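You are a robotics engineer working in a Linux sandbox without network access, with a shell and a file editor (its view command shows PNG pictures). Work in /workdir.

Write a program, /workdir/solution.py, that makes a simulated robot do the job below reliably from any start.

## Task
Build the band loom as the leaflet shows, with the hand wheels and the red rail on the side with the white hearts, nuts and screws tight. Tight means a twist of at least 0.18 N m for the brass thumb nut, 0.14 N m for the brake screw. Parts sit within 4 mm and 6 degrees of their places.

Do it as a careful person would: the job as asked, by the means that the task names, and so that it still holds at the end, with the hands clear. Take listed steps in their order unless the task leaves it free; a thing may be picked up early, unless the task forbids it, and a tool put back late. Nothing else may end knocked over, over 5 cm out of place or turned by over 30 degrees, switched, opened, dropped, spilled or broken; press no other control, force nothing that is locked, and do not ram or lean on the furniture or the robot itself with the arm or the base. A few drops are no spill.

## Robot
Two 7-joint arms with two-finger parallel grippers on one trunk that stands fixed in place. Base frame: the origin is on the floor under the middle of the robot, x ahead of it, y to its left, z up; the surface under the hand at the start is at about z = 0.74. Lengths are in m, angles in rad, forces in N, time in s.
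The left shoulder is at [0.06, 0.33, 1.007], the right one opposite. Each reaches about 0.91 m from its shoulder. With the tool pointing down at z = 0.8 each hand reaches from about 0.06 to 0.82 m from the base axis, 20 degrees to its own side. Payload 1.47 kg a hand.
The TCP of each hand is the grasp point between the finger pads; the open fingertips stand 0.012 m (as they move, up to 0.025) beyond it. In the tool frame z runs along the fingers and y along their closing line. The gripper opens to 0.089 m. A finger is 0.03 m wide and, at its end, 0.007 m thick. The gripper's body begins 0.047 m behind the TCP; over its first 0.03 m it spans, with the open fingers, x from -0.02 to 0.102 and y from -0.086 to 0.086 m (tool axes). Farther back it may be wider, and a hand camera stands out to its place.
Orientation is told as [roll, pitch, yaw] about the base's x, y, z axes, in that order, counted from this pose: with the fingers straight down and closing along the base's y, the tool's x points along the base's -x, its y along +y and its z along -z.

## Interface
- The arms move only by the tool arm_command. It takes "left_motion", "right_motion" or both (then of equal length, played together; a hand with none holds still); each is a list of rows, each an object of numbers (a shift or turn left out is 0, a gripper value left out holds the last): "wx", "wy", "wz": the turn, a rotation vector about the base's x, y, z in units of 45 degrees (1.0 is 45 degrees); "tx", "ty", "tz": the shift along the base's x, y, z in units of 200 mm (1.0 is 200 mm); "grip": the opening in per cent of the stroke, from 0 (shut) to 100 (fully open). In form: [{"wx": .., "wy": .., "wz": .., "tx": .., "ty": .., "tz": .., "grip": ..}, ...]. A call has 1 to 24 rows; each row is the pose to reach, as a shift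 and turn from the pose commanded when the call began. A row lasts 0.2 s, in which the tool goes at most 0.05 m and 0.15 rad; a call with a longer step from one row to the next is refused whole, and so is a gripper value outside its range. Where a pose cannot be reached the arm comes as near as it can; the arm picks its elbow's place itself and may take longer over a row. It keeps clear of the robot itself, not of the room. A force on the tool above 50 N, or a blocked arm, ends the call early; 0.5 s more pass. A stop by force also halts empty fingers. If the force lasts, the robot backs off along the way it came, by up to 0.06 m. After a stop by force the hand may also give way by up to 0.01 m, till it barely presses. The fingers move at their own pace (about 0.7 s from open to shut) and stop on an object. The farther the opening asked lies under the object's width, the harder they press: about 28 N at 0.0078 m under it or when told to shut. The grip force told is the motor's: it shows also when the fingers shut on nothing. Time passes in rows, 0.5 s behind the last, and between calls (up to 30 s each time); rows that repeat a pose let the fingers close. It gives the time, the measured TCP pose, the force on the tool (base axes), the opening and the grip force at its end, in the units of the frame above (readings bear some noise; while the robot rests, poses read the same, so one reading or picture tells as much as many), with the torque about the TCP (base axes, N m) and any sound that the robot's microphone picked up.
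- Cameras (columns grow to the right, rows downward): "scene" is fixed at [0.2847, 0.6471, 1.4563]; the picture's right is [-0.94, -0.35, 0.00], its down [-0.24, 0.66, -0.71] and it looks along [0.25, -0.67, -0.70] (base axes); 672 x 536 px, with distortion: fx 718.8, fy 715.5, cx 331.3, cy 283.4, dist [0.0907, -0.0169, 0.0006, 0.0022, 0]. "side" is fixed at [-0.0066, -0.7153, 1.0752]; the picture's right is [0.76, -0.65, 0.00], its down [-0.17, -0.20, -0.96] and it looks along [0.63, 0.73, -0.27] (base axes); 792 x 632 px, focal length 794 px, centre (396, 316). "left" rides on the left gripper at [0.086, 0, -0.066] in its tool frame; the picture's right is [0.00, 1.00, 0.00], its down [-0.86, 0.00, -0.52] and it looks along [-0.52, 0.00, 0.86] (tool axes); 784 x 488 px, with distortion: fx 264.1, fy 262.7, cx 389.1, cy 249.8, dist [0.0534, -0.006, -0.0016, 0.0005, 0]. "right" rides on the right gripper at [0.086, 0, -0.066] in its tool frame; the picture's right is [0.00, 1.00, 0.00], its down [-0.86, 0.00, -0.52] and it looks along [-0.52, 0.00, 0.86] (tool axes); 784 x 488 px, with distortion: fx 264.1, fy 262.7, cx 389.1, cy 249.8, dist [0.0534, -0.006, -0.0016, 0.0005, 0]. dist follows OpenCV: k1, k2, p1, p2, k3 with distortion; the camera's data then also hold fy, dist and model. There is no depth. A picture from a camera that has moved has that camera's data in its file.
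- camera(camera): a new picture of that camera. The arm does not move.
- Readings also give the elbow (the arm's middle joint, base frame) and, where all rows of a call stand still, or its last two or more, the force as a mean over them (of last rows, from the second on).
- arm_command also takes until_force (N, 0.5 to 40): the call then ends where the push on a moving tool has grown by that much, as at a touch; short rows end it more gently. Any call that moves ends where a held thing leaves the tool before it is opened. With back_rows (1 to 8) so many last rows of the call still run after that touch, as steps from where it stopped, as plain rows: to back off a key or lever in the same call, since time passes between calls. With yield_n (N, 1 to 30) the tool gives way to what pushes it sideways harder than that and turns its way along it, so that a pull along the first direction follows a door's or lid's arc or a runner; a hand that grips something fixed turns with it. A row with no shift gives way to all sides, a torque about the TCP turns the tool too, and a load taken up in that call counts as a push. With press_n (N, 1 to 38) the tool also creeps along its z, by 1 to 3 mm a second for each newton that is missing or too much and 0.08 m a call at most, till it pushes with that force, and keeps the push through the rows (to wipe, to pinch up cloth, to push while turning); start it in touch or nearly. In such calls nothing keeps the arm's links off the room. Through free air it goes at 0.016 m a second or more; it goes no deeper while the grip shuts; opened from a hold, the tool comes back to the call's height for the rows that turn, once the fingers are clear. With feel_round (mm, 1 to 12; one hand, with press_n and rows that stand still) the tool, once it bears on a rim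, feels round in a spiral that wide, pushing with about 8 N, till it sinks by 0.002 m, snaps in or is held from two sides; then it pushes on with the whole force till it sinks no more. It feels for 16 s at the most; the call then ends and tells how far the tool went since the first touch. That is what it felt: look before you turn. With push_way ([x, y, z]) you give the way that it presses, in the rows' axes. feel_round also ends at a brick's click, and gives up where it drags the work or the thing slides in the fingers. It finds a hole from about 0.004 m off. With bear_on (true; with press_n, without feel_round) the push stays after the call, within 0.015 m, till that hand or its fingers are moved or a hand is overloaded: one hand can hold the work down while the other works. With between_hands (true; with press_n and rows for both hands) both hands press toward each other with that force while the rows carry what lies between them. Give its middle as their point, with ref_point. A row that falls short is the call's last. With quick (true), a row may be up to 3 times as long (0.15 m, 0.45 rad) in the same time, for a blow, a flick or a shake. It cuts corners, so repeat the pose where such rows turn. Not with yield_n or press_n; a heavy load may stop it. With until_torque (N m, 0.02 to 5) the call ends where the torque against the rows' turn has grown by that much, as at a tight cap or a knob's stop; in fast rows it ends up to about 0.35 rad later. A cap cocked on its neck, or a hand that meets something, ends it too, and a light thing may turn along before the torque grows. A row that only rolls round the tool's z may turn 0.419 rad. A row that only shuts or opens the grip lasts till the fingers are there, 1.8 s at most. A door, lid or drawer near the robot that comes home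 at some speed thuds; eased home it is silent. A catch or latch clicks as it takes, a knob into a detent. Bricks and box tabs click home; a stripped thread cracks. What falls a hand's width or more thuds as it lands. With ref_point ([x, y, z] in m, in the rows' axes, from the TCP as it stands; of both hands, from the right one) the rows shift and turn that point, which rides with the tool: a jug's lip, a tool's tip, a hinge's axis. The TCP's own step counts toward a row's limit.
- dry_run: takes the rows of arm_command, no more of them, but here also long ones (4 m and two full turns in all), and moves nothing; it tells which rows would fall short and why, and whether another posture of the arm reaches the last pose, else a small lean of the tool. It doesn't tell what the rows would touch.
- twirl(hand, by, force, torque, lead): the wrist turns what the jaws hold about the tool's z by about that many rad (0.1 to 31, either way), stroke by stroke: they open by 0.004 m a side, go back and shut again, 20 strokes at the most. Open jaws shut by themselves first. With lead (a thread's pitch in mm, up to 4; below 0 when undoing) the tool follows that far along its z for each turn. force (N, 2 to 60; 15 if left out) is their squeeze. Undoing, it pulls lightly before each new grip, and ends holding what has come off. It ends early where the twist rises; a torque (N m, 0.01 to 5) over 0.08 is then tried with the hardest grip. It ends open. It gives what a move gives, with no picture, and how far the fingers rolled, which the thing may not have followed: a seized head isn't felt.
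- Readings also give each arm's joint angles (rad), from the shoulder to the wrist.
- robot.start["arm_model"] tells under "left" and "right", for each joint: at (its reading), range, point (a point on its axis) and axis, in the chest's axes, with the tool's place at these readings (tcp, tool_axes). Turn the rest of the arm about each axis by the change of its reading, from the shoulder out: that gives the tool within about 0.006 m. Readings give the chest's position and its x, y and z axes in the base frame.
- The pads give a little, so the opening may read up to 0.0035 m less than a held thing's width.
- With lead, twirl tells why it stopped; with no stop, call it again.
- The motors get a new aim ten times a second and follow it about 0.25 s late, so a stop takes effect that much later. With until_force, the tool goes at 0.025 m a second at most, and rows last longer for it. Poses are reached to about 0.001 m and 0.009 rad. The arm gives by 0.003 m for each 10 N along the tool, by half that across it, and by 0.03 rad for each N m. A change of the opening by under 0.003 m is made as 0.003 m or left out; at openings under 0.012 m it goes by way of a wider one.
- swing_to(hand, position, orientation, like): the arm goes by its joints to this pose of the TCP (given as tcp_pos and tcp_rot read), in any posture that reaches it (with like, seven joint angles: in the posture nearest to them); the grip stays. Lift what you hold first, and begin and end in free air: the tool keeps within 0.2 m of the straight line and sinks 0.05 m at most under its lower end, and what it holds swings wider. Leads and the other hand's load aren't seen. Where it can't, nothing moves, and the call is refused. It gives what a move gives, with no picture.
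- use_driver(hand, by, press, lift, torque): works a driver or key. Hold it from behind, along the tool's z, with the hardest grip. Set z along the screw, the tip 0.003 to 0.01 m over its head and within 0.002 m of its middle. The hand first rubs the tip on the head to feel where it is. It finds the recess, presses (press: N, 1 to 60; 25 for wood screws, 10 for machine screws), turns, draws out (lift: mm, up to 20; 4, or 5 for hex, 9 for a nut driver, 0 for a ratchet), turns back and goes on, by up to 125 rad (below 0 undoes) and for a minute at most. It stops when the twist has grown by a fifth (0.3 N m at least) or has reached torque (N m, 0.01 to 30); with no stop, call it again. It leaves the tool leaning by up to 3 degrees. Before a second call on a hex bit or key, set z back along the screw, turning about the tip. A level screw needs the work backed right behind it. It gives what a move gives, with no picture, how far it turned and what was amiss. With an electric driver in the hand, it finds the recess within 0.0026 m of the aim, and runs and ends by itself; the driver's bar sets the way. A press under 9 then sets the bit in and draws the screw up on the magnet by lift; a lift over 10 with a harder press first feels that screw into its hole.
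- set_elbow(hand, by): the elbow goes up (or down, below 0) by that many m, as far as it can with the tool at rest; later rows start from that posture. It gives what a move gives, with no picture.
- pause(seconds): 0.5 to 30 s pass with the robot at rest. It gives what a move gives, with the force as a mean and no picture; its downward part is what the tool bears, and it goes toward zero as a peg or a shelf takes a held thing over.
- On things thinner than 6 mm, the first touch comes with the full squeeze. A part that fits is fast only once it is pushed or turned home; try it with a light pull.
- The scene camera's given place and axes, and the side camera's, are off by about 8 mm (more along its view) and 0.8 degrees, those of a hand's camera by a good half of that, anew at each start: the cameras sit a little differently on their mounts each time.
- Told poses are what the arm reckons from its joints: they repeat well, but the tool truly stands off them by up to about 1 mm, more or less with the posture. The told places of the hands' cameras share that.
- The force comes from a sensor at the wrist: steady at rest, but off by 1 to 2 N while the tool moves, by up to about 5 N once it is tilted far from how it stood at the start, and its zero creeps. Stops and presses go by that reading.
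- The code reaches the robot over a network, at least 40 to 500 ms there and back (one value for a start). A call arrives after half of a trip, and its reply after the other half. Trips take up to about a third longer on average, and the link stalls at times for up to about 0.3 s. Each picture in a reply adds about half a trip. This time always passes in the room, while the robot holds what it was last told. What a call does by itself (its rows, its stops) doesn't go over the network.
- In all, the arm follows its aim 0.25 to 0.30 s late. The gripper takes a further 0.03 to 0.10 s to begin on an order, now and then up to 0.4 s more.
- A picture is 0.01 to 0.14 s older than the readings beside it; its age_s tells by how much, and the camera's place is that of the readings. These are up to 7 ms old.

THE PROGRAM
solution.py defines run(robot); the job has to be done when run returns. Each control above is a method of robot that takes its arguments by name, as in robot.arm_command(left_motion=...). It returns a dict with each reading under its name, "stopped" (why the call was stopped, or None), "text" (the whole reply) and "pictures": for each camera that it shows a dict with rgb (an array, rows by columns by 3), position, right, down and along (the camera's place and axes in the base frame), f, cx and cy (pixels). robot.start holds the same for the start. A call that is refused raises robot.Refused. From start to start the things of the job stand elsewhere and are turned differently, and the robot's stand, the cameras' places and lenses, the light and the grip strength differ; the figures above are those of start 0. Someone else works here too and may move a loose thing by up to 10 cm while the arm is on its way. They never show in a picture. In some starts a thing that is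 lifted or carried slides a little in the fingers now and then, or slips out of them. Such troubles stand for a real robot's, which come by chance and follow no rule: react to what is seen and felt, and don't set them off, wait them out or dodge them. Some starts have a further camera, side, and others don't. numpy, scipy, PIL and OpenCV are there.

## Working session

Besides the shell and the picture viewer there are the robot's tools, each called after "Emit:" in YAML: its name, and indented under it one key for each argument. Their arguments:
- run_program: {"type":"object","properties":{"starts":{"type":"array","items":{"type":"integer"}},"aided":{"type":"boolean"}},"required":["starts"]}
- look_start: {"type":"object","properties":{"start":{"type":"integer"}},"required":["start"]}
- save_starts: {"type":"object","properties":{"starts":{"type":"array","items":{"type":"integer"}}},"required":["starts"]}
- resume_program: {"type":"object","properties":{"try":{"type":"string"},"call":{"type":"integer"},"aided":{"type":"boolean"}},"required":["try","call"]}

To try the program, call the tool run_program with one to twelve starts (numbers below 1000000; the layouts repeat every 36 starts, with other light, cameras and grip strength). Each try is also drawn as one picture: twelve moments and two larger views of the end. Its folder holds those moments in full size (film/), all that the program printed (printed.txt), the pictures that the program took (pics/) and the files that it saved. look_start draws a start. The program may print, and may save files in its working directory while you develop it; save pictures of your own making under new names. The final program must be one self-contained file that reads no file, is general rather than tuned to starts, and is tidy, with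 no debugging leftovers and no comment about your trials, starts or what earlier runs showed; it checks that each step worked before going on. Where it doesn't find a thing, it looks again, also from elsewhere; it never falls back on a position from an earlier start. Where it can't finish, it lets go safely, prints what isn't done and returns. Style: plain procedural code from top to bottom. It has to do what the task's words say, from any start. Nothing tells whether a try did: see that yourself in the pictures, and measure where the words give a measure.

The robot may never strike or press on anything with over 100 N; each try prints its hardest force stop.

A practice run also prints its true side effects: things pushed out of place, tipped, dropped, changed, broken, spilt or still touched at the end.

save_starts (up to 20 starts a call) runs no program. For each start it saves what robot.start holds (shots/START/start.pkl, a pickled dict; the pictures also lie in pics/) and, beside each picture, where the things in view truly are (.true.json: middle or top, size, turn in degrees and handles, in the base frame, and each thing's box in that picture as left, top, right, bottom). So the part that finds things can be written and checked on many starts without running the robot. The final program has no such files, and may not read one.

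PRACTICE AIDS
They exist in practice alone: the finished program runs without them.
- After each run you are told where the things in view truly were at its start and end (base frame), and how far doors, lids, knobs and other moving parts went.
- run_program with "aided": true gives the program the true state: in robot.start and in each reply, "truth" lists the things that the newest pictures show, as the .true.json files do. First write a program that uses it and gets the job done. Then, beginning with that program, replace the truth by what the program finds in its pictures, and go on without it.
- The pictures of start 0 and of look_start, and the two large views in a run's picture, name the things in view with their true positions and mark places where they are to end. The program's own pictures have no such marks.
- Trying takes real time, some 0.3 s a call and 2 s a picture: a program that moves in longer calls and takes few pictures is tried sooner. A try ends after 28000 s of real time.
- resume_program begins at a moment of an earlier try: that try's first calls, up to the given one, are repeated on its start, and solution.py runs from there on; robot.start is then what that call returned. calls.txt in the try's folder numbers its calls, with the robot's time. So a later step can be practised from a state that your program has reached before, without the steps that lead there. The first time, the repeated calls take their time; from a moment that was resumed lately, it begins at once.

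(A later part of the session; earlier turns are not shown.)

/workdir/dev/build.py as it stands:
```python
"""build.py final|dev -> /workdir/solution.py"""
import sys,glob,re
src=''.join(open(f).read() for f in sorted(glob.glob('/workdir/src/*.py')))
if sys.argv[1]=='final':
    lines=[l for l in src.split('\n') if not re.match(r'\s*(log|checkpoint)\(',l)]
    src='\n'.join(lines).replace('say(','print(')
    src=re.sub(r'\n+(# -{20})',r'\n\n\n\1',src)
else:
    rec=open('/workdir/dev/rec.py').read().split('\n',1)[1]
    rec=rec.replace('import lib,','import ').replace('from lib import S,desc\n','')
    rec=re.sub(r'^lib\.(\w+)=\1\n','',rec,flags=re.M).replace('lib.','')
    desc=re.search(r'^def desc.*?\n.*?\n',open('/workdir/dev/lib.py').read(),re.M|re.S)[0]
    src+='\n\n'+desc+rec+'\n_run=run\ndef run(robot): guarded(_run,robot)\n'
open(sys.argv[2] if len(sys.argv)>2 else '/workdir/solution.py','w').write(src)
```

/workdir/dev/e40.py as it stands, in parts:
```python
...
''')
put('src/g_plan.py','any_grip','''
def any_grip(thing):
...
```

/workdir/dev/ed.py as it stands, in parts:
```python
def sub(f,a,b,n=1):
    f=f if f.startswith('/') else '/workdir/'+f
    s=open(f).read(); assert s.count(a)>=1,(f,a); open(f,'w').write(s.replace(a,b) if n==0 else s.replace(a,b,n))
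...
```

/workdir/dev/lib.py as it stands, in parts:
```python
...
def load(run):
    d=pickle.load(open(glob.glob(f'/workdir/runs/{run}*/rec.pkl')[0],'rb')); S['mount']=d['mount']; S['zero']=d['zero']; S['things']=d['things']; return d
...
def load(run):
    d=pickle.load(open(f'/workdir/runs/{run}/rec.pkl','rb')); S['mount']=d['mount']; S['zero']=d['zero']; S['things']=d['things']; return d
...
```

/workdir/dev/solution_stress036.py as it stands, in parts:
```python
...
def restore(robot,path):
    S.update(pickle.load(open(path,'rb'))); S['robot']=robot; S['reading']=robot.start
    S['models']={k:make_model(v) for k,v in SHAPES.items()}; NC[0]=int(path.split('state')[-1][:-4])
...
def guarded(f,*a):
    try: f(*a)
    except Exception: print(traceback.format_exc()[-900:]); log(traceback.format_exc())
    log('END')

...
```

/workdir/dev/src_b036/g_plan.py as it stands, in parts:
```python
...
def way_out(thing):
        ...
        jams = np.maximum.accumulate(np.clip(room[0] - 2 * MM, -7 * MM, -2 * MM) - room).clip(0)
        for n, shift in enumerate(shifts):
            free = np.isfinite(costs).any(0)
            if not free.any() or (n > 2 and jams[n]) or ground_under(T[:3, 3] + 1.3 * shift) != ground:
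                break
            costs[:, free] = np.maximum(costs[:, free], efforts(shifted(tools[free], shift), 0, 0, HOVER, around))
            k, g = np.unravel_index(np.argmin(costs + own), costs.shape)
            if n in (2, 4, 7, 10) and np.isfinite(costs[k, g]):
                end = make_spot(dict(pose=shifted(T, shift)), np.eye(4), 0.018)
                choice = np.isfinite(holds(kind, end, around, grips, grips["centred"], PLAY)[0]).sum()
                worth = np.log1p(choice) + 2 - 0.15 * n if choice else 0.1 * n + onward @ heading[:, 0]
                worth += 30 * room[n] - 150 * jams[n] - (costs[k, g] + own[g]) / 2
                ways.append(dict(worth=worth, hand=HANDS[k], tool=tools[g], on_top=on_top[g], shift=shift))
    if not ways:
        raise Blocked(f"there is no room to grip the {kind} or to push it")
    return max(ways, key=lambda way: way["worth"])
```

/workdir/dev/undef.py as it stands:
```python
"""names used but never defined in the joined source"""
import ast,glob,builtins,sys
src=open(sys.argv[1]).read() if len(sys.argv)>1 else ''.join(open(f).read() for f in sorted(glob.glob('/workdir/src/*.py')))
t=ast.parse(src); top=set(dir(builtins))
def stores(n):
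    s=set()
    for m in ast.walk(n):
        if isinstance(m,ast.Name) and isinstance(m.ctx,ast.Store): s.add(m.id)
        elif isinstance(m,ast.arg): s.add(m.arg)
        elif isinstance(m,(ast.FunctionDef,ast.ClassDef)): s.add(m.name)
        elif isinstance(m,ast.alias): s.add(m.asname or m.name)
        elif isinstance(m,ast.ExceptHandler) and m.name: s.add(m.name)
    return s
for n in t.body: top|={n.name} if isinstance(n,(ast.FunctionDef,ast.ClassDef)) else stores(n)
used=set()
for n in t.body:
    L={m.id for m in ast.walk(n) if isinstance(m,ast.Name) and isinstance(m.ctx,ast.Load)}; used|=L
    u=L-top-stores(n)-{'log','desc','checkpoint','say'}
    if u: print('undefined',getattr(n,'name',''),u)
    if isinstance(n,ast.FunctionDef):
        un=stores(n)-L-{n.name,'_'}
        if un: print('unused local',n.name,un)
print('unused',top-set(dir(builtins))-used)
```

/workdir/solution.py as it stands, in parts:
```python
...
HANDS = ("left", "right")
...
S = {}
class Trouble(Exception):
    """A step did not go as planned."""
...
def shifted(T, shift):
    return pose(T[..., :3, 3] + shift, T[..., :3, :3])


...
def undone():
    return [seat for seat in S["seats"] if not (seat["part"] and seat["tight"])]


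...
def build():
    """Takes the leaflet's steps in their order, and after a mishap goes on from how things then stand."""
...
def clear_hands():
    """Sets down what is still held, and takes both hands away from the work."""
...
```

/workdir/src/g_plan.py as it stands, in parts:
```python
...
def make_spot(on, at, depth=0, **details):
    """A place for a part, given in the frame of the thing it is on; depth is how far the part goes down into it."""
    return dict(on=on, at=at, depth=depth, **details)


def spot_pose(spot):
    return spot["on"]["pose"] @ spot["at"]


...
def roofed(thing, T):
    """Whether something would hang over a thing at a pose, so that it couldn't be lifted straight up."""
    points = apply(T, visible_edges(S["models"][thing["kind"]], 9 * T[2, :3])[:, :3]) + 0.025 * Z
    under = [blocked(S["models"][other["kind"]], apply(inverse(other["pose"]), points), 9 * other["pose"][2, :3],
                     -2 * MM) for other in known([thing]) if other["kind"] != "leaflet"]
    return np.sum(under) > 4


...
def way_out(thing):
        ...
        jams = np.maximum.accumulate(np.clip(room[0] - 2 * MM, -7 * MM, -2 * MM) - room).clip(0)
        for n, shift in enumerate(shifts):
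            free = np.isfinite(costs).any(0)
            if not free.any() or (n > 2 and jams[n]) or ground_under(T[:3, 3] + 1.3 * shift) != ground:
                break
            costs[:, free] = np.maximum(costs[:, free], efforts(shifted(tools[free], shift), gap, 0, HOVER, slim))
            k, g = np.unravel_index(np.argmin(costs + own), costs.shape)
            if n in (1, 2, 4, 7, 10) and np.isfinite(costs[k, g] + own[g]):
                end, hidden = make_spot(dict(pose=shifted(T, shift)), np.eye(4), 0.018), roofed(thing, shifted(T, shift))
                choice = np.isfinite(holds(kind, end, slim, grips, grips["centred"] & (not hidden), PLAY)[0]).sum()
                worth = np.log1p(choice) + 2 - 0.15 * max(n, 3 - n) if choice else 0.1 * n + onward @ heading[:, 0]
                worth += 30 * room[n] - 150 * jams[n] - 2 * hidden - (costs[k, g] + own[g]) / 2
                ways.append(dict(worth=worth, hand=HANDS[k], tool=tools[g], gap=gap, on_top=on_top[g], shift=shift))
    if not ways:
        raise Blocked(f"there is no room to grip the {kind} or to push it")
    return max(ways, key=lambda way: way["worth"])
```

```bash
cd /workdir && cat dev/rec.py; cat dev/ed.py; ls runs/036_start4064 | head -50; ls runs/036_start4058 | head -40; ls runs/036_start4043 | head -40; grep -n "def set_up" -A22 solution.py
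```

```text
"""dev: logging and recording around the src modules"""
import lib,pickle,time,traceback,numpy as np,cv2,resource
from lib import S,desc
T0=time.time(); NP=[0]; TRUTH=[None]
def log(*a):
    with open('log.txt','a') as f: print(f"[{time.time()-T0:4.0f} {S['reading']['time'] if 'reading' in S else 0:4.0f}]",*a,file=f)
lib.log=log
lib.say=lambda *a:None
_cmd=lib.command; NC=[0]
def command(control,**k):
    try: r=_cmd(control,**k)
    except Exception as e: log('REFUSED',control,str(e)[:300]); raise
    NC[0]+=1
    if control=='camera':
        h=k['camera']; p=dict(r['pictures'][h]); p['rgb']=cv2.imencode('.png',p['rgb'])[1]; TRUTH[0]=r.get('truth')
        with open('rec.bin','ab') as f: pickle.dump(dict(picture=p,hand=h,tool=lib.joint_state(h)[0],levers=lib.joint_state(h)[1],gap=lib.finger_gap(h),truth=r.get('truth'),call=NC[0],mount=dict(S['mount']),zero=dict(S['zero']),things=[dict(kind=t['kind'],pose=t['pose']) for t in S['things']],held=S['held'][h] and dict(kind=S['held'][h]['kind'],in_hand=S['held'][h]['in_hand'],width=S['held'][h]['width'])),f)
        log(f'#{NC[0]} picture {NP[0]}',h); NP[0]+=1
    else:
        h=k.get('hand') or ('left' if 'left_motion' in k else 'right')
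        o={a:b for a,b in k.items() if a not in('hand','left_motion','right_motion','position','orientation','like','push_way')}
        log(f"#{NC[0]} {control[:5]} {h[0]} n={len(k.get(h+'_motion',[]))} {o or ''} p={np.round(np.array(r[h+'_tcp_pos'])*1000,1).tolist()} r={np.round(np.degrees(r[h+'_tcp_rot'])).astype(int).tolist()} F={r[h+'_contact_force']} gap={r[h+'_finger_gap']*1000:.1f} q357={np.round(r[h+'_joint angles'],1)[[2,4,6]].tolist()} {(r['stopped'] or '').replace('the force on the tool changed by as much as was asked; the commanded pose now lies on the row','touch').split(chr(39)+'s line')[0]}")
        extra=[l for l in r['text'].split('\n') if l and not l.startswith(('left_','right_','chest','time','left joints','right joints','stopped','truth'))]
        if extra: log('    ',extra)
    return r
lib.command=command
lib.desc=desc
def checkpoint(tag=''):
    if S['reading']['time']>4200: raise RuntimeError('dev time cap')
    pickle.dump({k:v for k,v in S.items() if k not in('robot','models')},open(f'state{NC[0]}.pkl','wb')); log(f'=== checkpoint {NC[0]} {tag} {resource.getrusage(0).ru_maxrss>>10}MB cpu {time.process_time():.0f}')
    if NC[0] and not S.get('listed'):
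        S['listed']=1
        for t in S['things']: log('  have',t['kind'],desc(t['pose']),round(t.get('merit',0),2))
lib.checkpoint=checkpoint
def restore(robot,path):
    S.update(pickle.load(open(path,'rb'))); S['robot']=robot; S['reading']=robot.start
    S['models']={k:lib.make_model(v) for k,v in lib.SHAPES.items()}; NC[0]=int(path.split('state')[-1][:-4])
def show_truth(kinds=None):
    for t in (TRUTH[0] or []):
        k=lib.NAMES.get(t['name'],t['name'])
        if kinds is None or k in kinds: log('   truth',k,t['centre'],t.get('yaw'),t.get('tilt'))
def guarded(f,*a):
    try: f(*a)
    except Exception: print(traceback.format_exc()[-900:]); log(traceback.format_exc())
    log('END')
def sub(f,a,b,n=1):
    f=f if f.startswith('/') else '/workdir/'+f
    s=open(f).read(); assert s.count(a)>=1,(f,a); open(f,'w').write(s.replace(a,b) if n==0 else s.replace(a,b,n))
def put(f,name,text):
    """replace a whole top-level function"""
    import re
    f='/workdir/'+f; s=open(f).read(); m=re.search(r'^def '+name+r'\(.*?(?=^def |^# ---|\Z)',s,re.S|re.M); assert m,name
    end=m.end()==len(s)
    open(f,'w').write((s[:m.start()]+(text.strip('\n')+('\n' if end else '\n\n\n') if text else '')+s[m.end():]).rstrip('\n')+'\n')
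calls.txt
film
film.png
log.txt
pics
printed.txt
rec.bin
solution.py
state1001.pkl
state1024.pkl
state1049.pkl
state1066.pkl
state1090.pkl
state1102.pkl
state1115.pkl
state1135.pkl
state1147.pkl
state1171.pkl
state1189.pkl
state1205.pkl
state126.pkl
state143.pkl
state164.pkl
state195.pkl
state214.pkl
state230.pkl
state244.pkl
state263.pkl
state289.pkl
state304.pkl
state319.pkl
state349.pkl
state368.pkl
state390.pkl
state404.pkl
state427.pkl
state442.pkl
state457.pkl
state48.pkl
state484.pkl
state506.pkl
state525.pkl
state542.pkl
state561.pkl
state576.pkl
state591.pkl
state604.pkl
state64.pkl
state671.pkl
state684.pkl
calls.txt
film
film.png
log.txt
pics
printed.txt
rec.bin
solution.py
state100.pkl
state118.pkl
state1198.pkl
state128.pkl
state1323.pkl
state1344.pkl
state1371.pkl
state1381.pkl
state1402.pkl
state143.pkl
state1471.pkl
state1477.pkl
state1497.pkl
state1517.pkl
state1537.pkl
state1563.pkl
state1628.pkl
state1634.pkl
state167.pkl
state196.pkl
state215.pkl
state236.pkl
state251.pkl
state267.pkl
state291.pkl
state310.pkl
state329.pkl
state344.pkl
state363.pkl
state381.pkl
state399.pkl
state420.pkl
calls.txt
film
film.png
log.txt
pics
printed.txt
rec.bin
solution.py
state112.pkl
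state127.pkl
state147.pkl
state172.pkl
state188.pkl
state203.pkl
state237.pkl
state255.pkl
state271.pkl
state295.pkl
state318.pkl
state334.pkl
state355.pkl
state380.pkl
state393.pkl
state415.pkl
state438.pkl
state459.pkl
state480.pkl
state500.pkl
state514.pkl
state526.pkl
state538.pkl
state55.pkl
state550.pkl
state562.pkl
state574.pkl
state586.pkl
state598.pkl
state610.pkl
state622.pkl
state634.pkl
1254:def set_up(robot):
1255-    start = robot.start
1256-    S.update(robot=robot, reading=start, arms=start["arm_model"], chest=np.array(start["chest position"]),
1257-             things=[], seats=[], failed=[], held=dict.fromkeys(HANDS), gains=dict.fromkeys(HANDS, np.ones(3)),
1258-             models={kind: make_model(shape) for kind, shape in SHAPES.items()})
1259-    reset_calibration([])
1260-    for hand in HANDS:
1261-        move(hand, shifted(tool_pose(hand), Z * (1.1 - tool_pose(hand)[2, 3])), gap=FULL_GAP)
1262-    for hand in HANDS:
1263-        swing(hand, park_pose(hand))
1264-
1265-
1266-def add(*kinds):
1267-    things = [dict(kind=kind, pose=None) for kind in kinds]
1268-    S["things"] += things
1269-    return things
1270-
1271-
1272-def levelled(T, height):
1273-    return pose([*T[:2, 3], height], turn(Z, np.degrees(np.arctan2(T[1, 0], T[0, 0]))))
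1274-
1275-
1276-def on_base(x, y, z=0):
```

```bash
cd /workdir && python3 - <<'E'
import sys; sys.path.insert(0,'dev')
from ed import *
sub('src/g_plan.py','''                end, hidden = make_spot(dict(pose=shifted(T, shift)), np.eye(4), 0.018), roofed(thing, shifted(T, shift))
''','''                end = make_spot(dict(pose=shifted(T, shift)), np.eye(4), 0.018)
                hidden = roofed(thing, spot_pose(end))
''')
E
grep -n "checkpoint(" src/*.py
cat > dev/resume.py <<'E'

# practice harness: go on from a saved state
import glob
_checkpoint=checkpoint
def checkpoint(tag=''):
    if S['reading']['time']>S['until']: raise Trouble('practice time over') if False else KeyboardInterrupt()
    _checkpoint(tag)
def resumed(robot):
    t=robot.start['time']
    for f in glob.glob('/workdir/runs/03[3-9]_start*/state*.pkl'):
        n=int(f.split('state')[-1][:-4])
        if (f.split('/')[-2],n) in CASES and abs(pickle.load(open(f,'rb'))['reading']['time']-t)<5:
            restore(robot,f); break
    S.setdefault('gains',dict.fromkeys(HANDS,np.ones(3))); S['failed']=[]; S['until']=t+420
    for seat in S['seats']: seat['mishaps']=0
    for t in S['things']: t['doubts']=0
    try: build()
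    except Trouble as e: print('gave up',e)
    except KeyboardInterrupt: print('practice time over')
    clear_hands(); print('undone',[s['kind'] for s in undone()],S['reading']['time'])
CASES=[('036_start4064',604),('036_start4058',433),('036_start4058',554),('036_start4043',355)]
def run(robot): guarded(resumed if robot.start['time']>5 else _run,robot)
E
python3 dev/build.py final; python3 dev/undef.py; awk 'length>120' solution.py; cp solution.py dev/final_b038.py
python3 dev/build.py dev; cat dev/resume.py >> solution.py; python3 -c "import ast;ast.parse(open('solution.py').read())"
python3 - <<'E'
import pickle
for r,n in [('036_start4064',604),('036_start4058',433),('036_start4058',554),('036_start4043',355)]:
    s=pickle.load(open(f'/workdir/runs/{r}/state{n}.pkl','rb')); print(r,n,s['reading']['time'],[t['kind'] for t in s['things'] if t['pose'] is None],[bool(v) for v in s['held'].values()])
E
grep -n "^604\|^ *604" runs/036_start4064/calls.txt | head -3; sed -n 603,607p runs/036_start4064/calls.txt | cut -c1-150
```

```text
src/i_task.py:73:            checkpoint(undone()[0]["kind"])
unused {'run'}
036_start4064 604 1330.0 [] [False, False]
036_start4058 433 1039.8 [] [False, False]
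036_start4058 554 1332.6 [] [False, False]
036_start4043 355 736.2 [] [False, False]
604:604 1330.1 s camera
603 1330.0 s arm_command
604 1330.1 s camera
605 1335.9 s arm_command
606 1336.0 s camera
607 1337.1 s arm_command
```

Emit:
resume_program:
  try: "036_start4064"
  call: 604
  aided: true

```text
start 4064: the program ran to its end; ended at 1906 s after 231 calls; force stops 0; side effects: none; picture: runs/039_start4064/film.png
truly, at the start (base frame, m): notched post middle [0.841, 0.427, 0.774], turned 77.0 degrees; notched post middle [0.523, 0.367, 0.782], turned 9.0 degrees; notched post middle [0.582, 0.259, 0.782], turned 5.0 degrees; notched post middle [0.769, 0.117, 0.749], turned 77.0 degrees; grooved post middle [0.607, 0.422, 0.782], turned 66.0 degrees; wooden washer middle [0.468, 0.419, 0.752], turned 60.0 degrees; grooved post middle [0.762, 0.288, 0.774], turned 166.0 degrees; wooden washer middle [0.629, 0.327, 0.752], turned 64.0 degrees; warp beam middle [0.562, -0.195, 0.77], turned -90.0 degrees; cloth beam middle [0.562, -0.265, 0.77], turned -90.0 degrees; brake rail middle [0.415, 0.03, 0.757], turned -90.0 degrees; plain rail middle [0.692, 0.03, 0.757], turned -90.0 degrees; rigid heddle middle [0.61, -0.355, 0.796], turned -90.0 degrees; brass thumb nut middle [0.404, 0.3, 0.755], turned -5.0 degrees; brass thumb nut middle [0.47, 0.324, 0.755], turned -81.0 degrees; brake screw middle [0.689, -0.357, 0.761], turned 57.0 degrees
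truly, at the end (base frame, m): notched post middle [0.494, 0.14, 0.79], turned -91.0 degrees; notched post middle [0.493, -0.08, 0.79], turned -90.0 degrees; notched post middle [0.629, -0.081, 0.79], turned 90.0 degrees; notched post middle [0.63, 0.139, 0.79], turned 90.0 degrees; grooved post middle [0.502, 0.03, 0.79], turned -90.0 degrees; wooden washer middle [0.63, 0.029, 0.84], turned -33.0 degrees; grooved post middle [0.62, 0.029, 0.79], turned -91.0 degrees; wooden washer middle [0.494, 0.03, 0.84], turned 31.0 degrees; warp beam middle [0.555, 0.14, 0.81], turned -90.0 degrees; cloth beam middle [0.554, -0.08, 0.81], turned -91.0 degrees; brake rail middle [0.493, 0.03, 0.827], turned -91.0 degrees; plain rail middle [0.63, 0.029, 0.827], turned -90.0 degrees; rigid heddle middle [0.611, -0.351, 0.796], turned -90.0 degrees; brass thumb nut middle [0.634, 0.1, 0.779], turned -158.0 degrees; brass thumb nut middle [0.63, 0.029, 0.851], turned -42.0 degrees; brake screw middle [0.689, -0.355, 0.761], turned 117.0 degrees
practice time over
undone ['washer', 'nut', 'screw', 'screw', 'heddle'] 1905.7
```

Emit:
resume_program:
  try: "036_start4058"
  call: 433
  aided: true

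```text
start 4058: the program ran to its end; ended at 1594 s after 106 calls; force stops 0; side effects: none; picture: runs/040_start4058/film.png
truly, at the start (base frame, m): notched post middle [0.676, 0.312, 0.782], turned 108.0 degrees; notched post middle [0.613, 0.369, 0.782], turned -60.0 degrees; notched post middle [0.834, 0.203, 0.749], turned -86.0 degrees; notched post middle [0.8, 0.071, 0.774], turned -78.0 degrees; grooved post middle [0.566, 0.449, 0.782], turned -173.0 degrees; wooden washer middle [0.404, 0.26, 0.749], turned 163.0 degrees; grooved post middle [0.756, 0.423, 0.782], turned 51.0 degrees; wooden washer middle [0.56, 0.37, 0.752], turned -90.0 degrees; warp beam middle [0.612, -0.145, 0.77], turned -90.0 degrees; cloth beam middle [0.612, -0.215, 0.77], turned -90.0 degrees; brake rail middle [0.465, 0.08, 0.757], turned -90.0 degrees; plain rail middle [0.742, 0.08, 0.757], turned -90.0 degrees; rigid heddle middle [0.66, -0.305, 0.796], turned -90.0 degrees; brass thumb nut middle [0.425, 0.444, 0.755], turned -116.0 degrees; brass thumb nut middle [0.423, 0.128, 0.755], turned -19.0 degrees; brake screw middle [0.435, -0.307, 0.761], turned 54.0 degrees
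truly, at the end (base frame, m): notched post middle [0.677, -0.028, 0.79], turned 90.0 degrees; notched post middle [0.541, -0.03, 0.79], turned -90.0 degrees; notched post middle [0.54, 0.19, 0.79], turned -89.0 degrees; notched post middle [0.676, 0.191, 0.79], turned -90.0 degrees; grooved post middle [0.668, 0.081, 0.79], turned -90.0 degrees; wooden washer middle [0.541, 0.081, 0.84], turned 74.0 degrees; grooved post middle [0.55, 0.081, 0.79], turned 90.0 degrees; wooden washer middle [0.677, 0.081, 0.84], turned -160.0 degrees; warp beam middle [0.6, 0.191, 0.81], turned 90.0 degrees; cloth beam middle [0.602, -0.029, 0.81], turned -90.0 degrees; brake rail middle [0.541, 0.08, 0.827], turned -89.0 degrees; plain rail middle [0.677, 0.081, 0.827], turned -90.0 degrees; rigid heddle middle [0.66, -0.305, 0.796], turned -90.0 degrees; brass thumb nut middle [0.541, 0.081, 0.851], turned 114.0 degrees; brass thumb nut middle [0.677, 0.081, 0.857], turned 12.0 degrees; brake screw middle [0.437, -0.306, 0.761], turned 4.0 degrees
practice time over
undone ['screw', 'heddle'] 1593.9
```

```bash
ls -d /workdir/runs/0[34]* | tail -4
```

```text
/workdir/runs/037_start0
/workdir/runs/038_start5
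/workdir/runs/039_start4064
/workdir/runs/040_start4058
```

```bash
cd /workdir/runs; grep -v "^\[.*\] #" 039_start4064/log.txt | grep -v "have \|\['" | cut -c1-200 | head -70; echo ------; grep -v "^\[.*\] #" 040_start4058/log.txt | grep -v "have \|\['" | cut -c1-200 | head -40
```

```text
[1462 1330] === checkpoint 554 nut 84MB cpu 1
[1462 1330] TROUBLE no way to grip the nut was found
[1471 1340] loom [0.2  0.14] [ -1.3  -0.5 -10.1]
[1479 1346] loom [0.16 0.19] [-17.8  -4.1 -11.7]
[1479 1346] TROUBLE the loom does not show where it was
[1491 1362] loom [0.18 0.19] [ -5.6  -1.1 -56. ]
[1498 1368] loom [0.17 0.24] [-12.2   0.1  -0.1]
[1498 1368] TROUBLE the loom does not show where it was
[1510 1383] loom [0.19 0.17] [-0.   0.4  4.9]
[1518 1390] loom [0.17 0.2 ] [-15.5  -2.3 -61.9]
[1518 1390] TROUBLE the loom does not show where it was
[1529 1405] loom [0.19 0.25] [ -9.1 -19.4  -8.6]
[1535 1411] loom [0.19 0.18] [ 0.2 -1.  -5.9]
[1535 1411] TROUBLE the loom does not show where it was
[1547 1427] loom [0.2  0.26] [-14.   -8.3  -5.9]
[1553 1434] loom [0.16 0.17] [-14.1  -2.4 -88.2]
[1553 1434] TROUBLE the loom does not show where it was
[1562 1444] loom [0.18 0.11] [-0.5  0.5 -0. ]
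[1569 1452] loom [0.18 0.19] [-13.9  17.8 -20.4]
[1569 1452] TROUBLE the loom does not show where it was
[1580 1467] loom [0.18 0.26] [-10.2 -15.1 -38. ]
[1586 1474] loom [0.47 0.51] [ 6.1 -0.   6.4]
[1587 1474]    round notched post 0.27 0.25 [  0.7   0.4  -0.    0.   -0.  -16.7]
[1587 1474]    round washer 0.2 1.85 [ 1.1 -0.4 -0.   0.   0.  -0. ]
[1587 1474] TROUBLE the washer does not show where it was
[1598 1490] loom [0.44 0.38] [ 1.4 -0.1  8.2]
[1605 1496] loom [0.49 0.46] [1.1 0.5 4.1]
[1682 1570] found again washer [618.3, 44.3, 785.1] yaw 179.5 tilt 90.0 0.56 False loose
[2097 1896] found again nut [634.4, 96.7, 779.9] yaw 12.7 tilt 0.0 0.4 False loose
[2103 1906] END
------
[1126 1040] === checkpoint 433 nut 85MB cpu 1
[1131 1040] TROUBLE no way to grip the nut was found
[1144 1055] loom [0.75 0.72] [-0.3  0.3  1.3]
[1145 1055]    round washer 0.6 2.79 [ 1.  -0.1 -0.   0.   0.   0. ]
[1156 1066] found again nut [574.0, 130.8, 778.9] yaw -1.8 tilt 0.0 0.57 True loose
[1156 1066] === checkpoint 445 nut 155MB cpu 8
[1207 1103] TROUBLE no way to grip the nut was found
[1217 1113] loom [0.76 0.73] [0.4 0.  1.9]
[1218 1113]    round washer 0.6 2.82 [ 0.3  0.2 -0.   0.   0.  -0. ]
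[1231 1125] found again nut [602.6, 115.4, 778.9] yaw 0.1 tilt 0.0 0.63 False loose
[1231 1125] === checkpoint 464 nut 182MB cpu 34
[1231 1125] PLAN nut left 2.3 final
[1237 1132] pick nut 0.69 [-0.3 -0.7  0.  -0.  -0.   0. ] [602.2, 114.7, 778.9] yaw 0.1 tilt 0.0
[1253 1143] in hand 0.58 [ 0.1  1.1 -0.  -0.1] 0.35 [ -0.1   1.3   0.1 -21.9] 
[1253 1143] loom [0.81 0.78] [-0.4 -0.1 -3.5]
[1271 1152] left -0.2 aim, at [ 0.   0.  -0.2  0.4] push [-1.9  1.5]
[1275 1154] loom [0.85 0.82] [ 0.5  0.2 -1.2]
[1275 1154] placed 0.6 [-0.  -0.3  0.  -0.1  0.   0. ]
[1275 1154] === checkpoint 478 nut 182MB cpu 36
[1278 1157] loom [0.78 0.76] [ 0.1 -0.4  1.6]
[1278 1157] on thread 0.62 [ 0.  -0.   0.3 -1.5  0.1 -0. ] [542.1, 80.2, 857.3] yaw 90.1 tilt 0.1
[1607 1313] turned 37.489000000000004
[1608 1313] loom [0.91 0.88] [-0.1  0.5  0.5]
[1608 1313] on thread 0.66 [-0.1  0.1 -6.4  1.4 -1.6 -0. ] [541.9, 80.8, 850.6] yaw 90.1 tilt 0.1
[1608 1313] === checkpoint 488 screw 182MB cpu 37
[1612 1313] PLAN screw right 5.8 stop
[1626 1332] pick screw 0.66 [ 2.  -0.1  0.   0.   0.  -6.8] [554.0, -265.1, 761.2] yaw -76.8 tilt 90.0
[1645 1345] in hand 0.36 [-0.3  1.2 -0.  -0. ] 0.21 [ 0.1  1.1 -4.2  4.2] 
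[1661 1354] placed 0.73 [ -1.9  -0.5   0.   -0.    0.  -16.3]
[1682 1377] found again screw [438.7, 108.7, 760.4] yaw -0.4 tilt 90.0 0.56 True loose
[1682 1377] === checkpoint 513 screw 182MB cpu 45
[1690 1377] PLAN screw left 3.5 final
[1700 1390] pick screw 0.79 [ 0.1 -0.8 -0.  -0.  -0.   9.7] [438.7, 107.8, 760.4] yaw 0.2 tilt 90.0
[1717 1404] in hand 0.53 [ 0.   1.6 -0.   0. ] 0.33 [ 0.   1.6 -0.  -0.5] 
[1717 1404] loom [0.9  0.87] [ 0.6  0.  -0.6]
[1717 1404] ref 0.74 [-0.2 -0.3 -0.  -0.3 -0.1 -3.2]
[1735 1413] left 1.0 aim, at [ 0.   0.  -0.2 -0.6] push [0.1 0.4]
[1739 1415] loom [0.77 0.74] [-0.1 -0.1  3.7]
[1739 1415] ref 0.68 [-0.1  0.2 -0.  -0.3 -0.   1. ]
[1739 1415] placed 0.79 [-0.1 -0.3 -0.3 -3.8  1.9 -0. ]
```

View /workdir/runs/039_start4064/film.png

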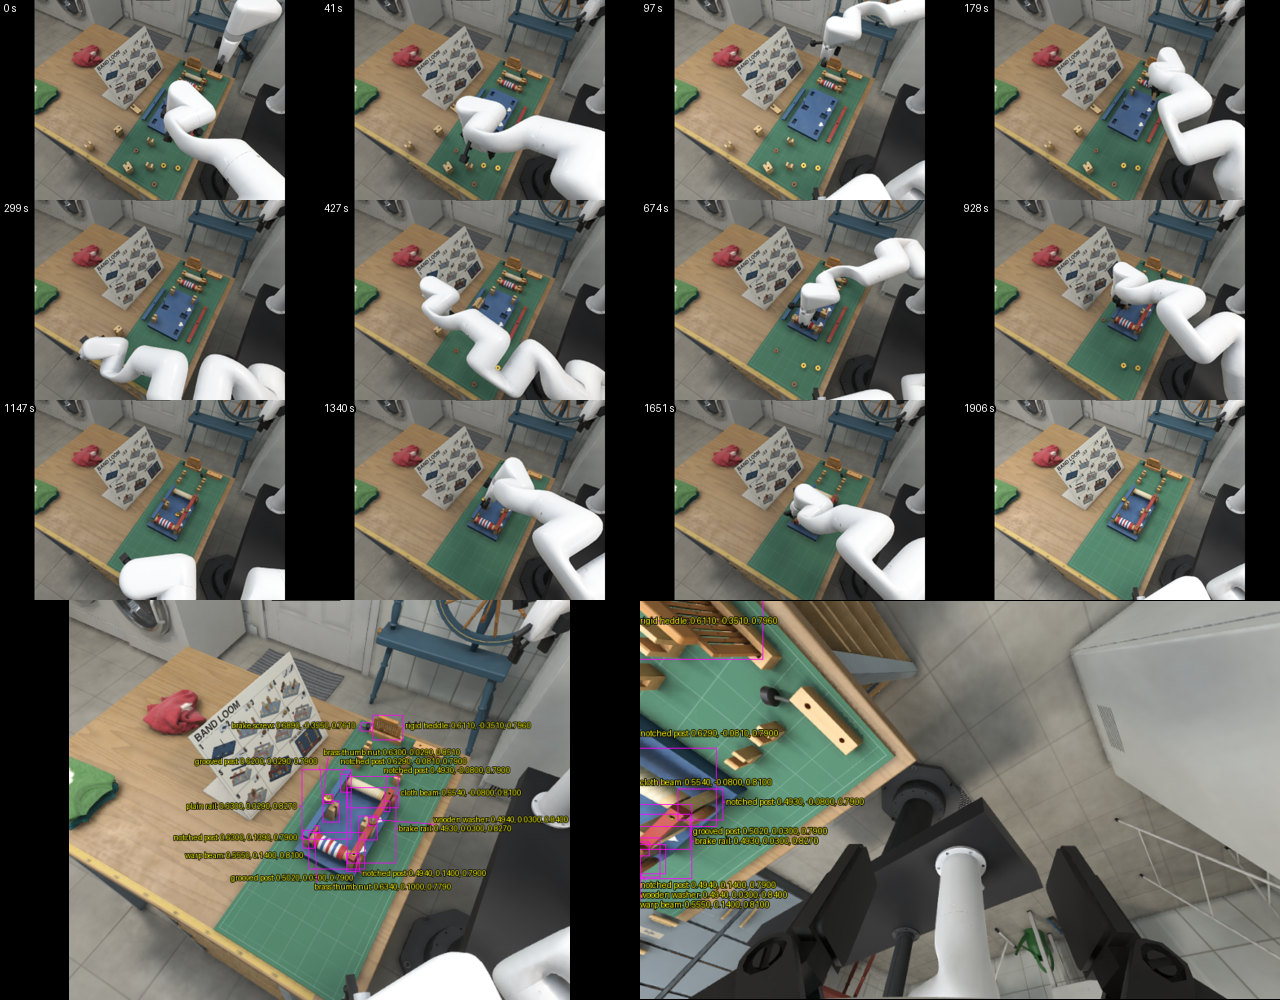

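```bash
cd /workdir && sed -i "s/^CASES=.*/CASES=[('036_start4064',604)]/" dev/resume.py && python3 dev/build.py dev && cat dev/resume.py >> solution.py && tail -3 solution.py
```

```text
    clear_hands(); print('undone',[s['kind'] for s in undone()],S['reading']['time'])
CASES=[('036_start4064',604)]
def run(robot): guarded(resumed if robot.start['time']>5 else _run,robot)
```

Emit:
resume_program:
  try: "036_start4064"
  call: 604
  aided: true

```text
start 4064: the program ran to its end; ended at 1767 s after 192 calls; force stops 0; side effects: none; picture: runs/041_start4064/film.png
truly, at the start (base frame, m): notched post middle [0.841, 0.427, 0.774], turned 77.0 degrees; notched post middle [0.523, 0.367, 0.782], turned 9.0 degrees; notched post middle [0.582, 0.259, 0.782], turned 5.0 degrees; notched post middle [0.769, 0.117, 0.749], turned 77.0 degrees; grooved post middle [0.607, 0.422, 0.782], turned 66.0 degrees; wooden washer middle [0.468, 0.419, 0.752], turned 60.0 degrees; grooved post middle [0.762, 0.288, 0.774], turned 166.0 degrees; wooden washer middle [0.629, 0.327, 0.752], turned 64.0 degrees; warp beam middle [0.562, -0.195, 0.77], turned -90.0 degrees; cloth beam middle [0.562, -0.265, 0.77], turned -90.0 degrees; brake rail middle [0.415, 0.03, 0.757], turned -90.0 degrees; plain rail middle [0.692, 0.03, 0.757], turned -90.0 degrees; rigid heddle middle [0.61, -0.355, 0.796], turned -90.0 degrees; brass thumb nut middle [0.404, 0.3, 0.755], turned -5.0 degrees; brass thumb nut middle [0.47, 0.324, 0.755], turned -81.0 degrees; brake screw middle [0.689, -0.357, 0.761], turned 57.0 degrees
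truly, at the end (base frame, m): notched post middle [0.494, 0.14, 0.79], turned -91.0 degrees; notched post middle [0.493, -0.08, 0.79], turned -90.0 degrees; notched post middle [0.629, -0.081, 0.79], turned 90.0 degrees; notched post middle [0.63, 0.139, 0.79], turned 90.0 degrees; grooved post middle [0.502, 0.03, 0.79], turned -90.0 degrees; wooden washer middle [0.63, 0.029, 0.84], turned -34.0 degrees; grooved post middle [0.62, 0.029, 0.79], turned -91.0 degrees; wooden washer middle [0.494, 0.03, 0.84], turned 31.0 degrees; warp beam middle [0.555, 0.14, 0.81], turned -90.0 degrees; cloth beam middle [0.554, -0.08, 0.81], turned -91.0 degrees; brake rail middle [0.493, 0.03, 0.827], turned -91.0 degrees; plain rail middle [0.63, 0.029, 0.827], turned -91.0 degrees; rigid heddle middle [0.61, -0.355, 0.796], turned -90.0 degrees; brass thumb nut middle [0.635, 0.098, 0.779], turned -163.0 degrees; brass thumb nut middle [0.63, 0.029, 0.851], turned -42.0 degrees; brake screw middle [0.689, -0.355, 0.761], turned 117.0 degrees
practice time over
undone ['nut', 'screw', 'screw', 'heddle'] 1766.8
```

```bash
cd /workdir/runs; d=$(ls -d 04*_start4064 | tail -1); grep -v "^\[.*\] #" $d/log.txt | grep -v "have \|\['" | cut -c1-200 | head -90
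```

```text
[   0 1330] === checkpoint 604 nut 84MB cpu 1
[   0 1330] TROUBLE no way to grip the nut was found
[  10 1340] loom [0.72 0.69] [ 0.3 -0.2  0.2]
[  10 1340]    round washer 0.74 2.84 [ 0.2 -0.2  0.  -0.   0.  -0. ]
[  21 1351] found again nut [635.1, 99.9, 778.9] yaw 0.8 tilt 0.0 0.66 True loose
[  21 1351] === checkpoint 616 nut 158MB cpu 4
[  45 1372] TROUBLE no way to grip the nut was found
[  56 1386] loom [0.77 0.74] [-0.4 -0.1  0.1]
[  56 1386]    round washer 0.75 2.8 [ 0.7 -0.5  0.  -0.1  0.1  0. ]
[  66 1397] found again nut [629.0, 100.6, 779.0] yaw 0.3 tilt 0.0 0.62 False loose
[  66 1397] === checkpoint 636 nut 178MB cpu 15
[  66 1397] TROUBLE no way to grip the nut was found
[  75 1408] loom [0.76 0.73] [0.2 0.6 0.3]
[  76 1408]    round washer 0.76 2.79 [ 0.5 -0.8  0.  -0.1  0.   0. ]
[  87 1418] found again nut [629.1, 100.8, 778.9] yaw -2.4 tilt 0.0 0.65 True loose
[  87 1418] === checkpoint 648 nut 178MB cpu 18
[ 116 1446] TROUBLE no way to grip the nut was found
[ 125 1455] loom [0.81 0.78] [ 0.  -0.3 -0.3]
[ 125 1455]    round washer 0.75 2.77 [ 0.4 -0.6 -0.   0.1  0.1  0. ]
[ 138 1469] found again nut [619.0, 96.7, 778.9] yaw 53.7 tilt 0.0 0.68 False loose
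[ 138 1469] === checkpoint 669 nut 179MB cpu 29
[ 138 1469] TROUBLE no way to grip the nut was found
[ 148 1480] loom [0.79 0.76] [-0.1  0.1  0.7]
[ 149 1480]    round washer 0.73 2.82 [ 0.4 -0.3 -0.  -0.   0.1  0. ]
[ 159 1490] found again nut [619.1, 97.1, 779.0] yaw 0.0 tilt 0.0 0.59 True loose
[ 159 1490] === checkpoint 681 nut 179MB cpu 32
[ 188 1512] TROUBLE no way to grip the nut was found
[ 197 1521] loom [0.78 0.75] [-0.  -0.1 -0.5]
[ 197 1521]    round washer 0.74 2.79 [ 0.5 -1.  -0.   0.   0.1 -0. ]
[ 211 1536] found again nut [612.7, 96.3, 778.8] yaw -0.1 tilt 0.0 0.67 False loose
[ 211 1536] === checkpoint 701 nut 179MB cpu 44
[ 211 1536] TROUBLE no way to grip the nut was found
[ 222 1547] loom [0.8  0.77] [ 0.1 -0.5  1.8]
[ 222 1547]    round washer 0.78 2.85 [ 0.5 -0.2  0.  -0.   0.1  0. ]
[ 233 1557] found again nut [612.7, 96.1, 778.9] yaw 0.2 tilt 0.0 0.68 True loose
[ 233 1557] === checkpoint 713 nut 179MB cpu 47
[ 265 1585] TROUBLE no way to grip the nut was found
[ 275 1595] loom [0.79 0.76] [-0.   0.3 -1.6]
[ 275 1595]    round washer 0.74 2.84 [ 0.6 -0.2  0.   0.   0.1  0. ]
[ 288 1608] found again nut [630.1, 95.6, 776.2] yaw -179.5 tilt 0.0 0.51 False loose
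[ 288 1608] === checkpoint 734 nut 179MB cpu 61
[ 288 1608] TROUBLE no way to grip the nut was found
[ 298 1619] loom [0.73 0.7 ] [-0.  -0.2 -2. ]
[ 299 1619]    round washer 0.76 2.72 [ 0.3 -0.5 -0.  -0.1  0.1  0. ]
[ 309 1630] found again nut [629.6, 95.2, 779.1] yaw 0.4 tilt 0.0 0.63 True loose
[ 309 1630] === checkpoint 746 nut 179MB cpu 64
[ 339 1662] TROUBLE no way to grip the nut was found
[ 357 1685] loom [0.8  0.77] [0.1 0.3 1.2]
[ 357 1685]    round washer 0.71 2.82 [ 0.4 -0.4  0.  -0.1  0.  -0. ]
[ 370 1700] found again nut [632.9, 96.0, 779.0] yaw 0.2 tilt 0.0 0.6 True loose
[ 370 1700] === checkpoint 771 nut 179MB cpu 75
[ 401 1729] TROUBLE no way to grip the nut was found
[ 420 1752] loom [0.81 0.78] [-0.  -0.4  0.8]
[ 420 1752]    round washer 0.77 2.82 [ 0.6 -0.3  0.  -0.   0.1  0. ]
[ 429 1761] found again nut [635.9, 97.3, 779.0] yaw 0.3 tilt 0.0 0.61 True loose
[ 433 1767] END
```

```bash
cd /workdir && python3 dev/build.py final && python3 dev/undef.py; awk 'length>120' solution.py; cmp solution.py dev/final_b038.py && echo same; grep -n "open(\|truth\|pickle\|log(" solution.py; ls runs | tail -5
```

```text
unused {'run'}
same
039_start4064
040_start4058
041_start4064
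cases
drops
```

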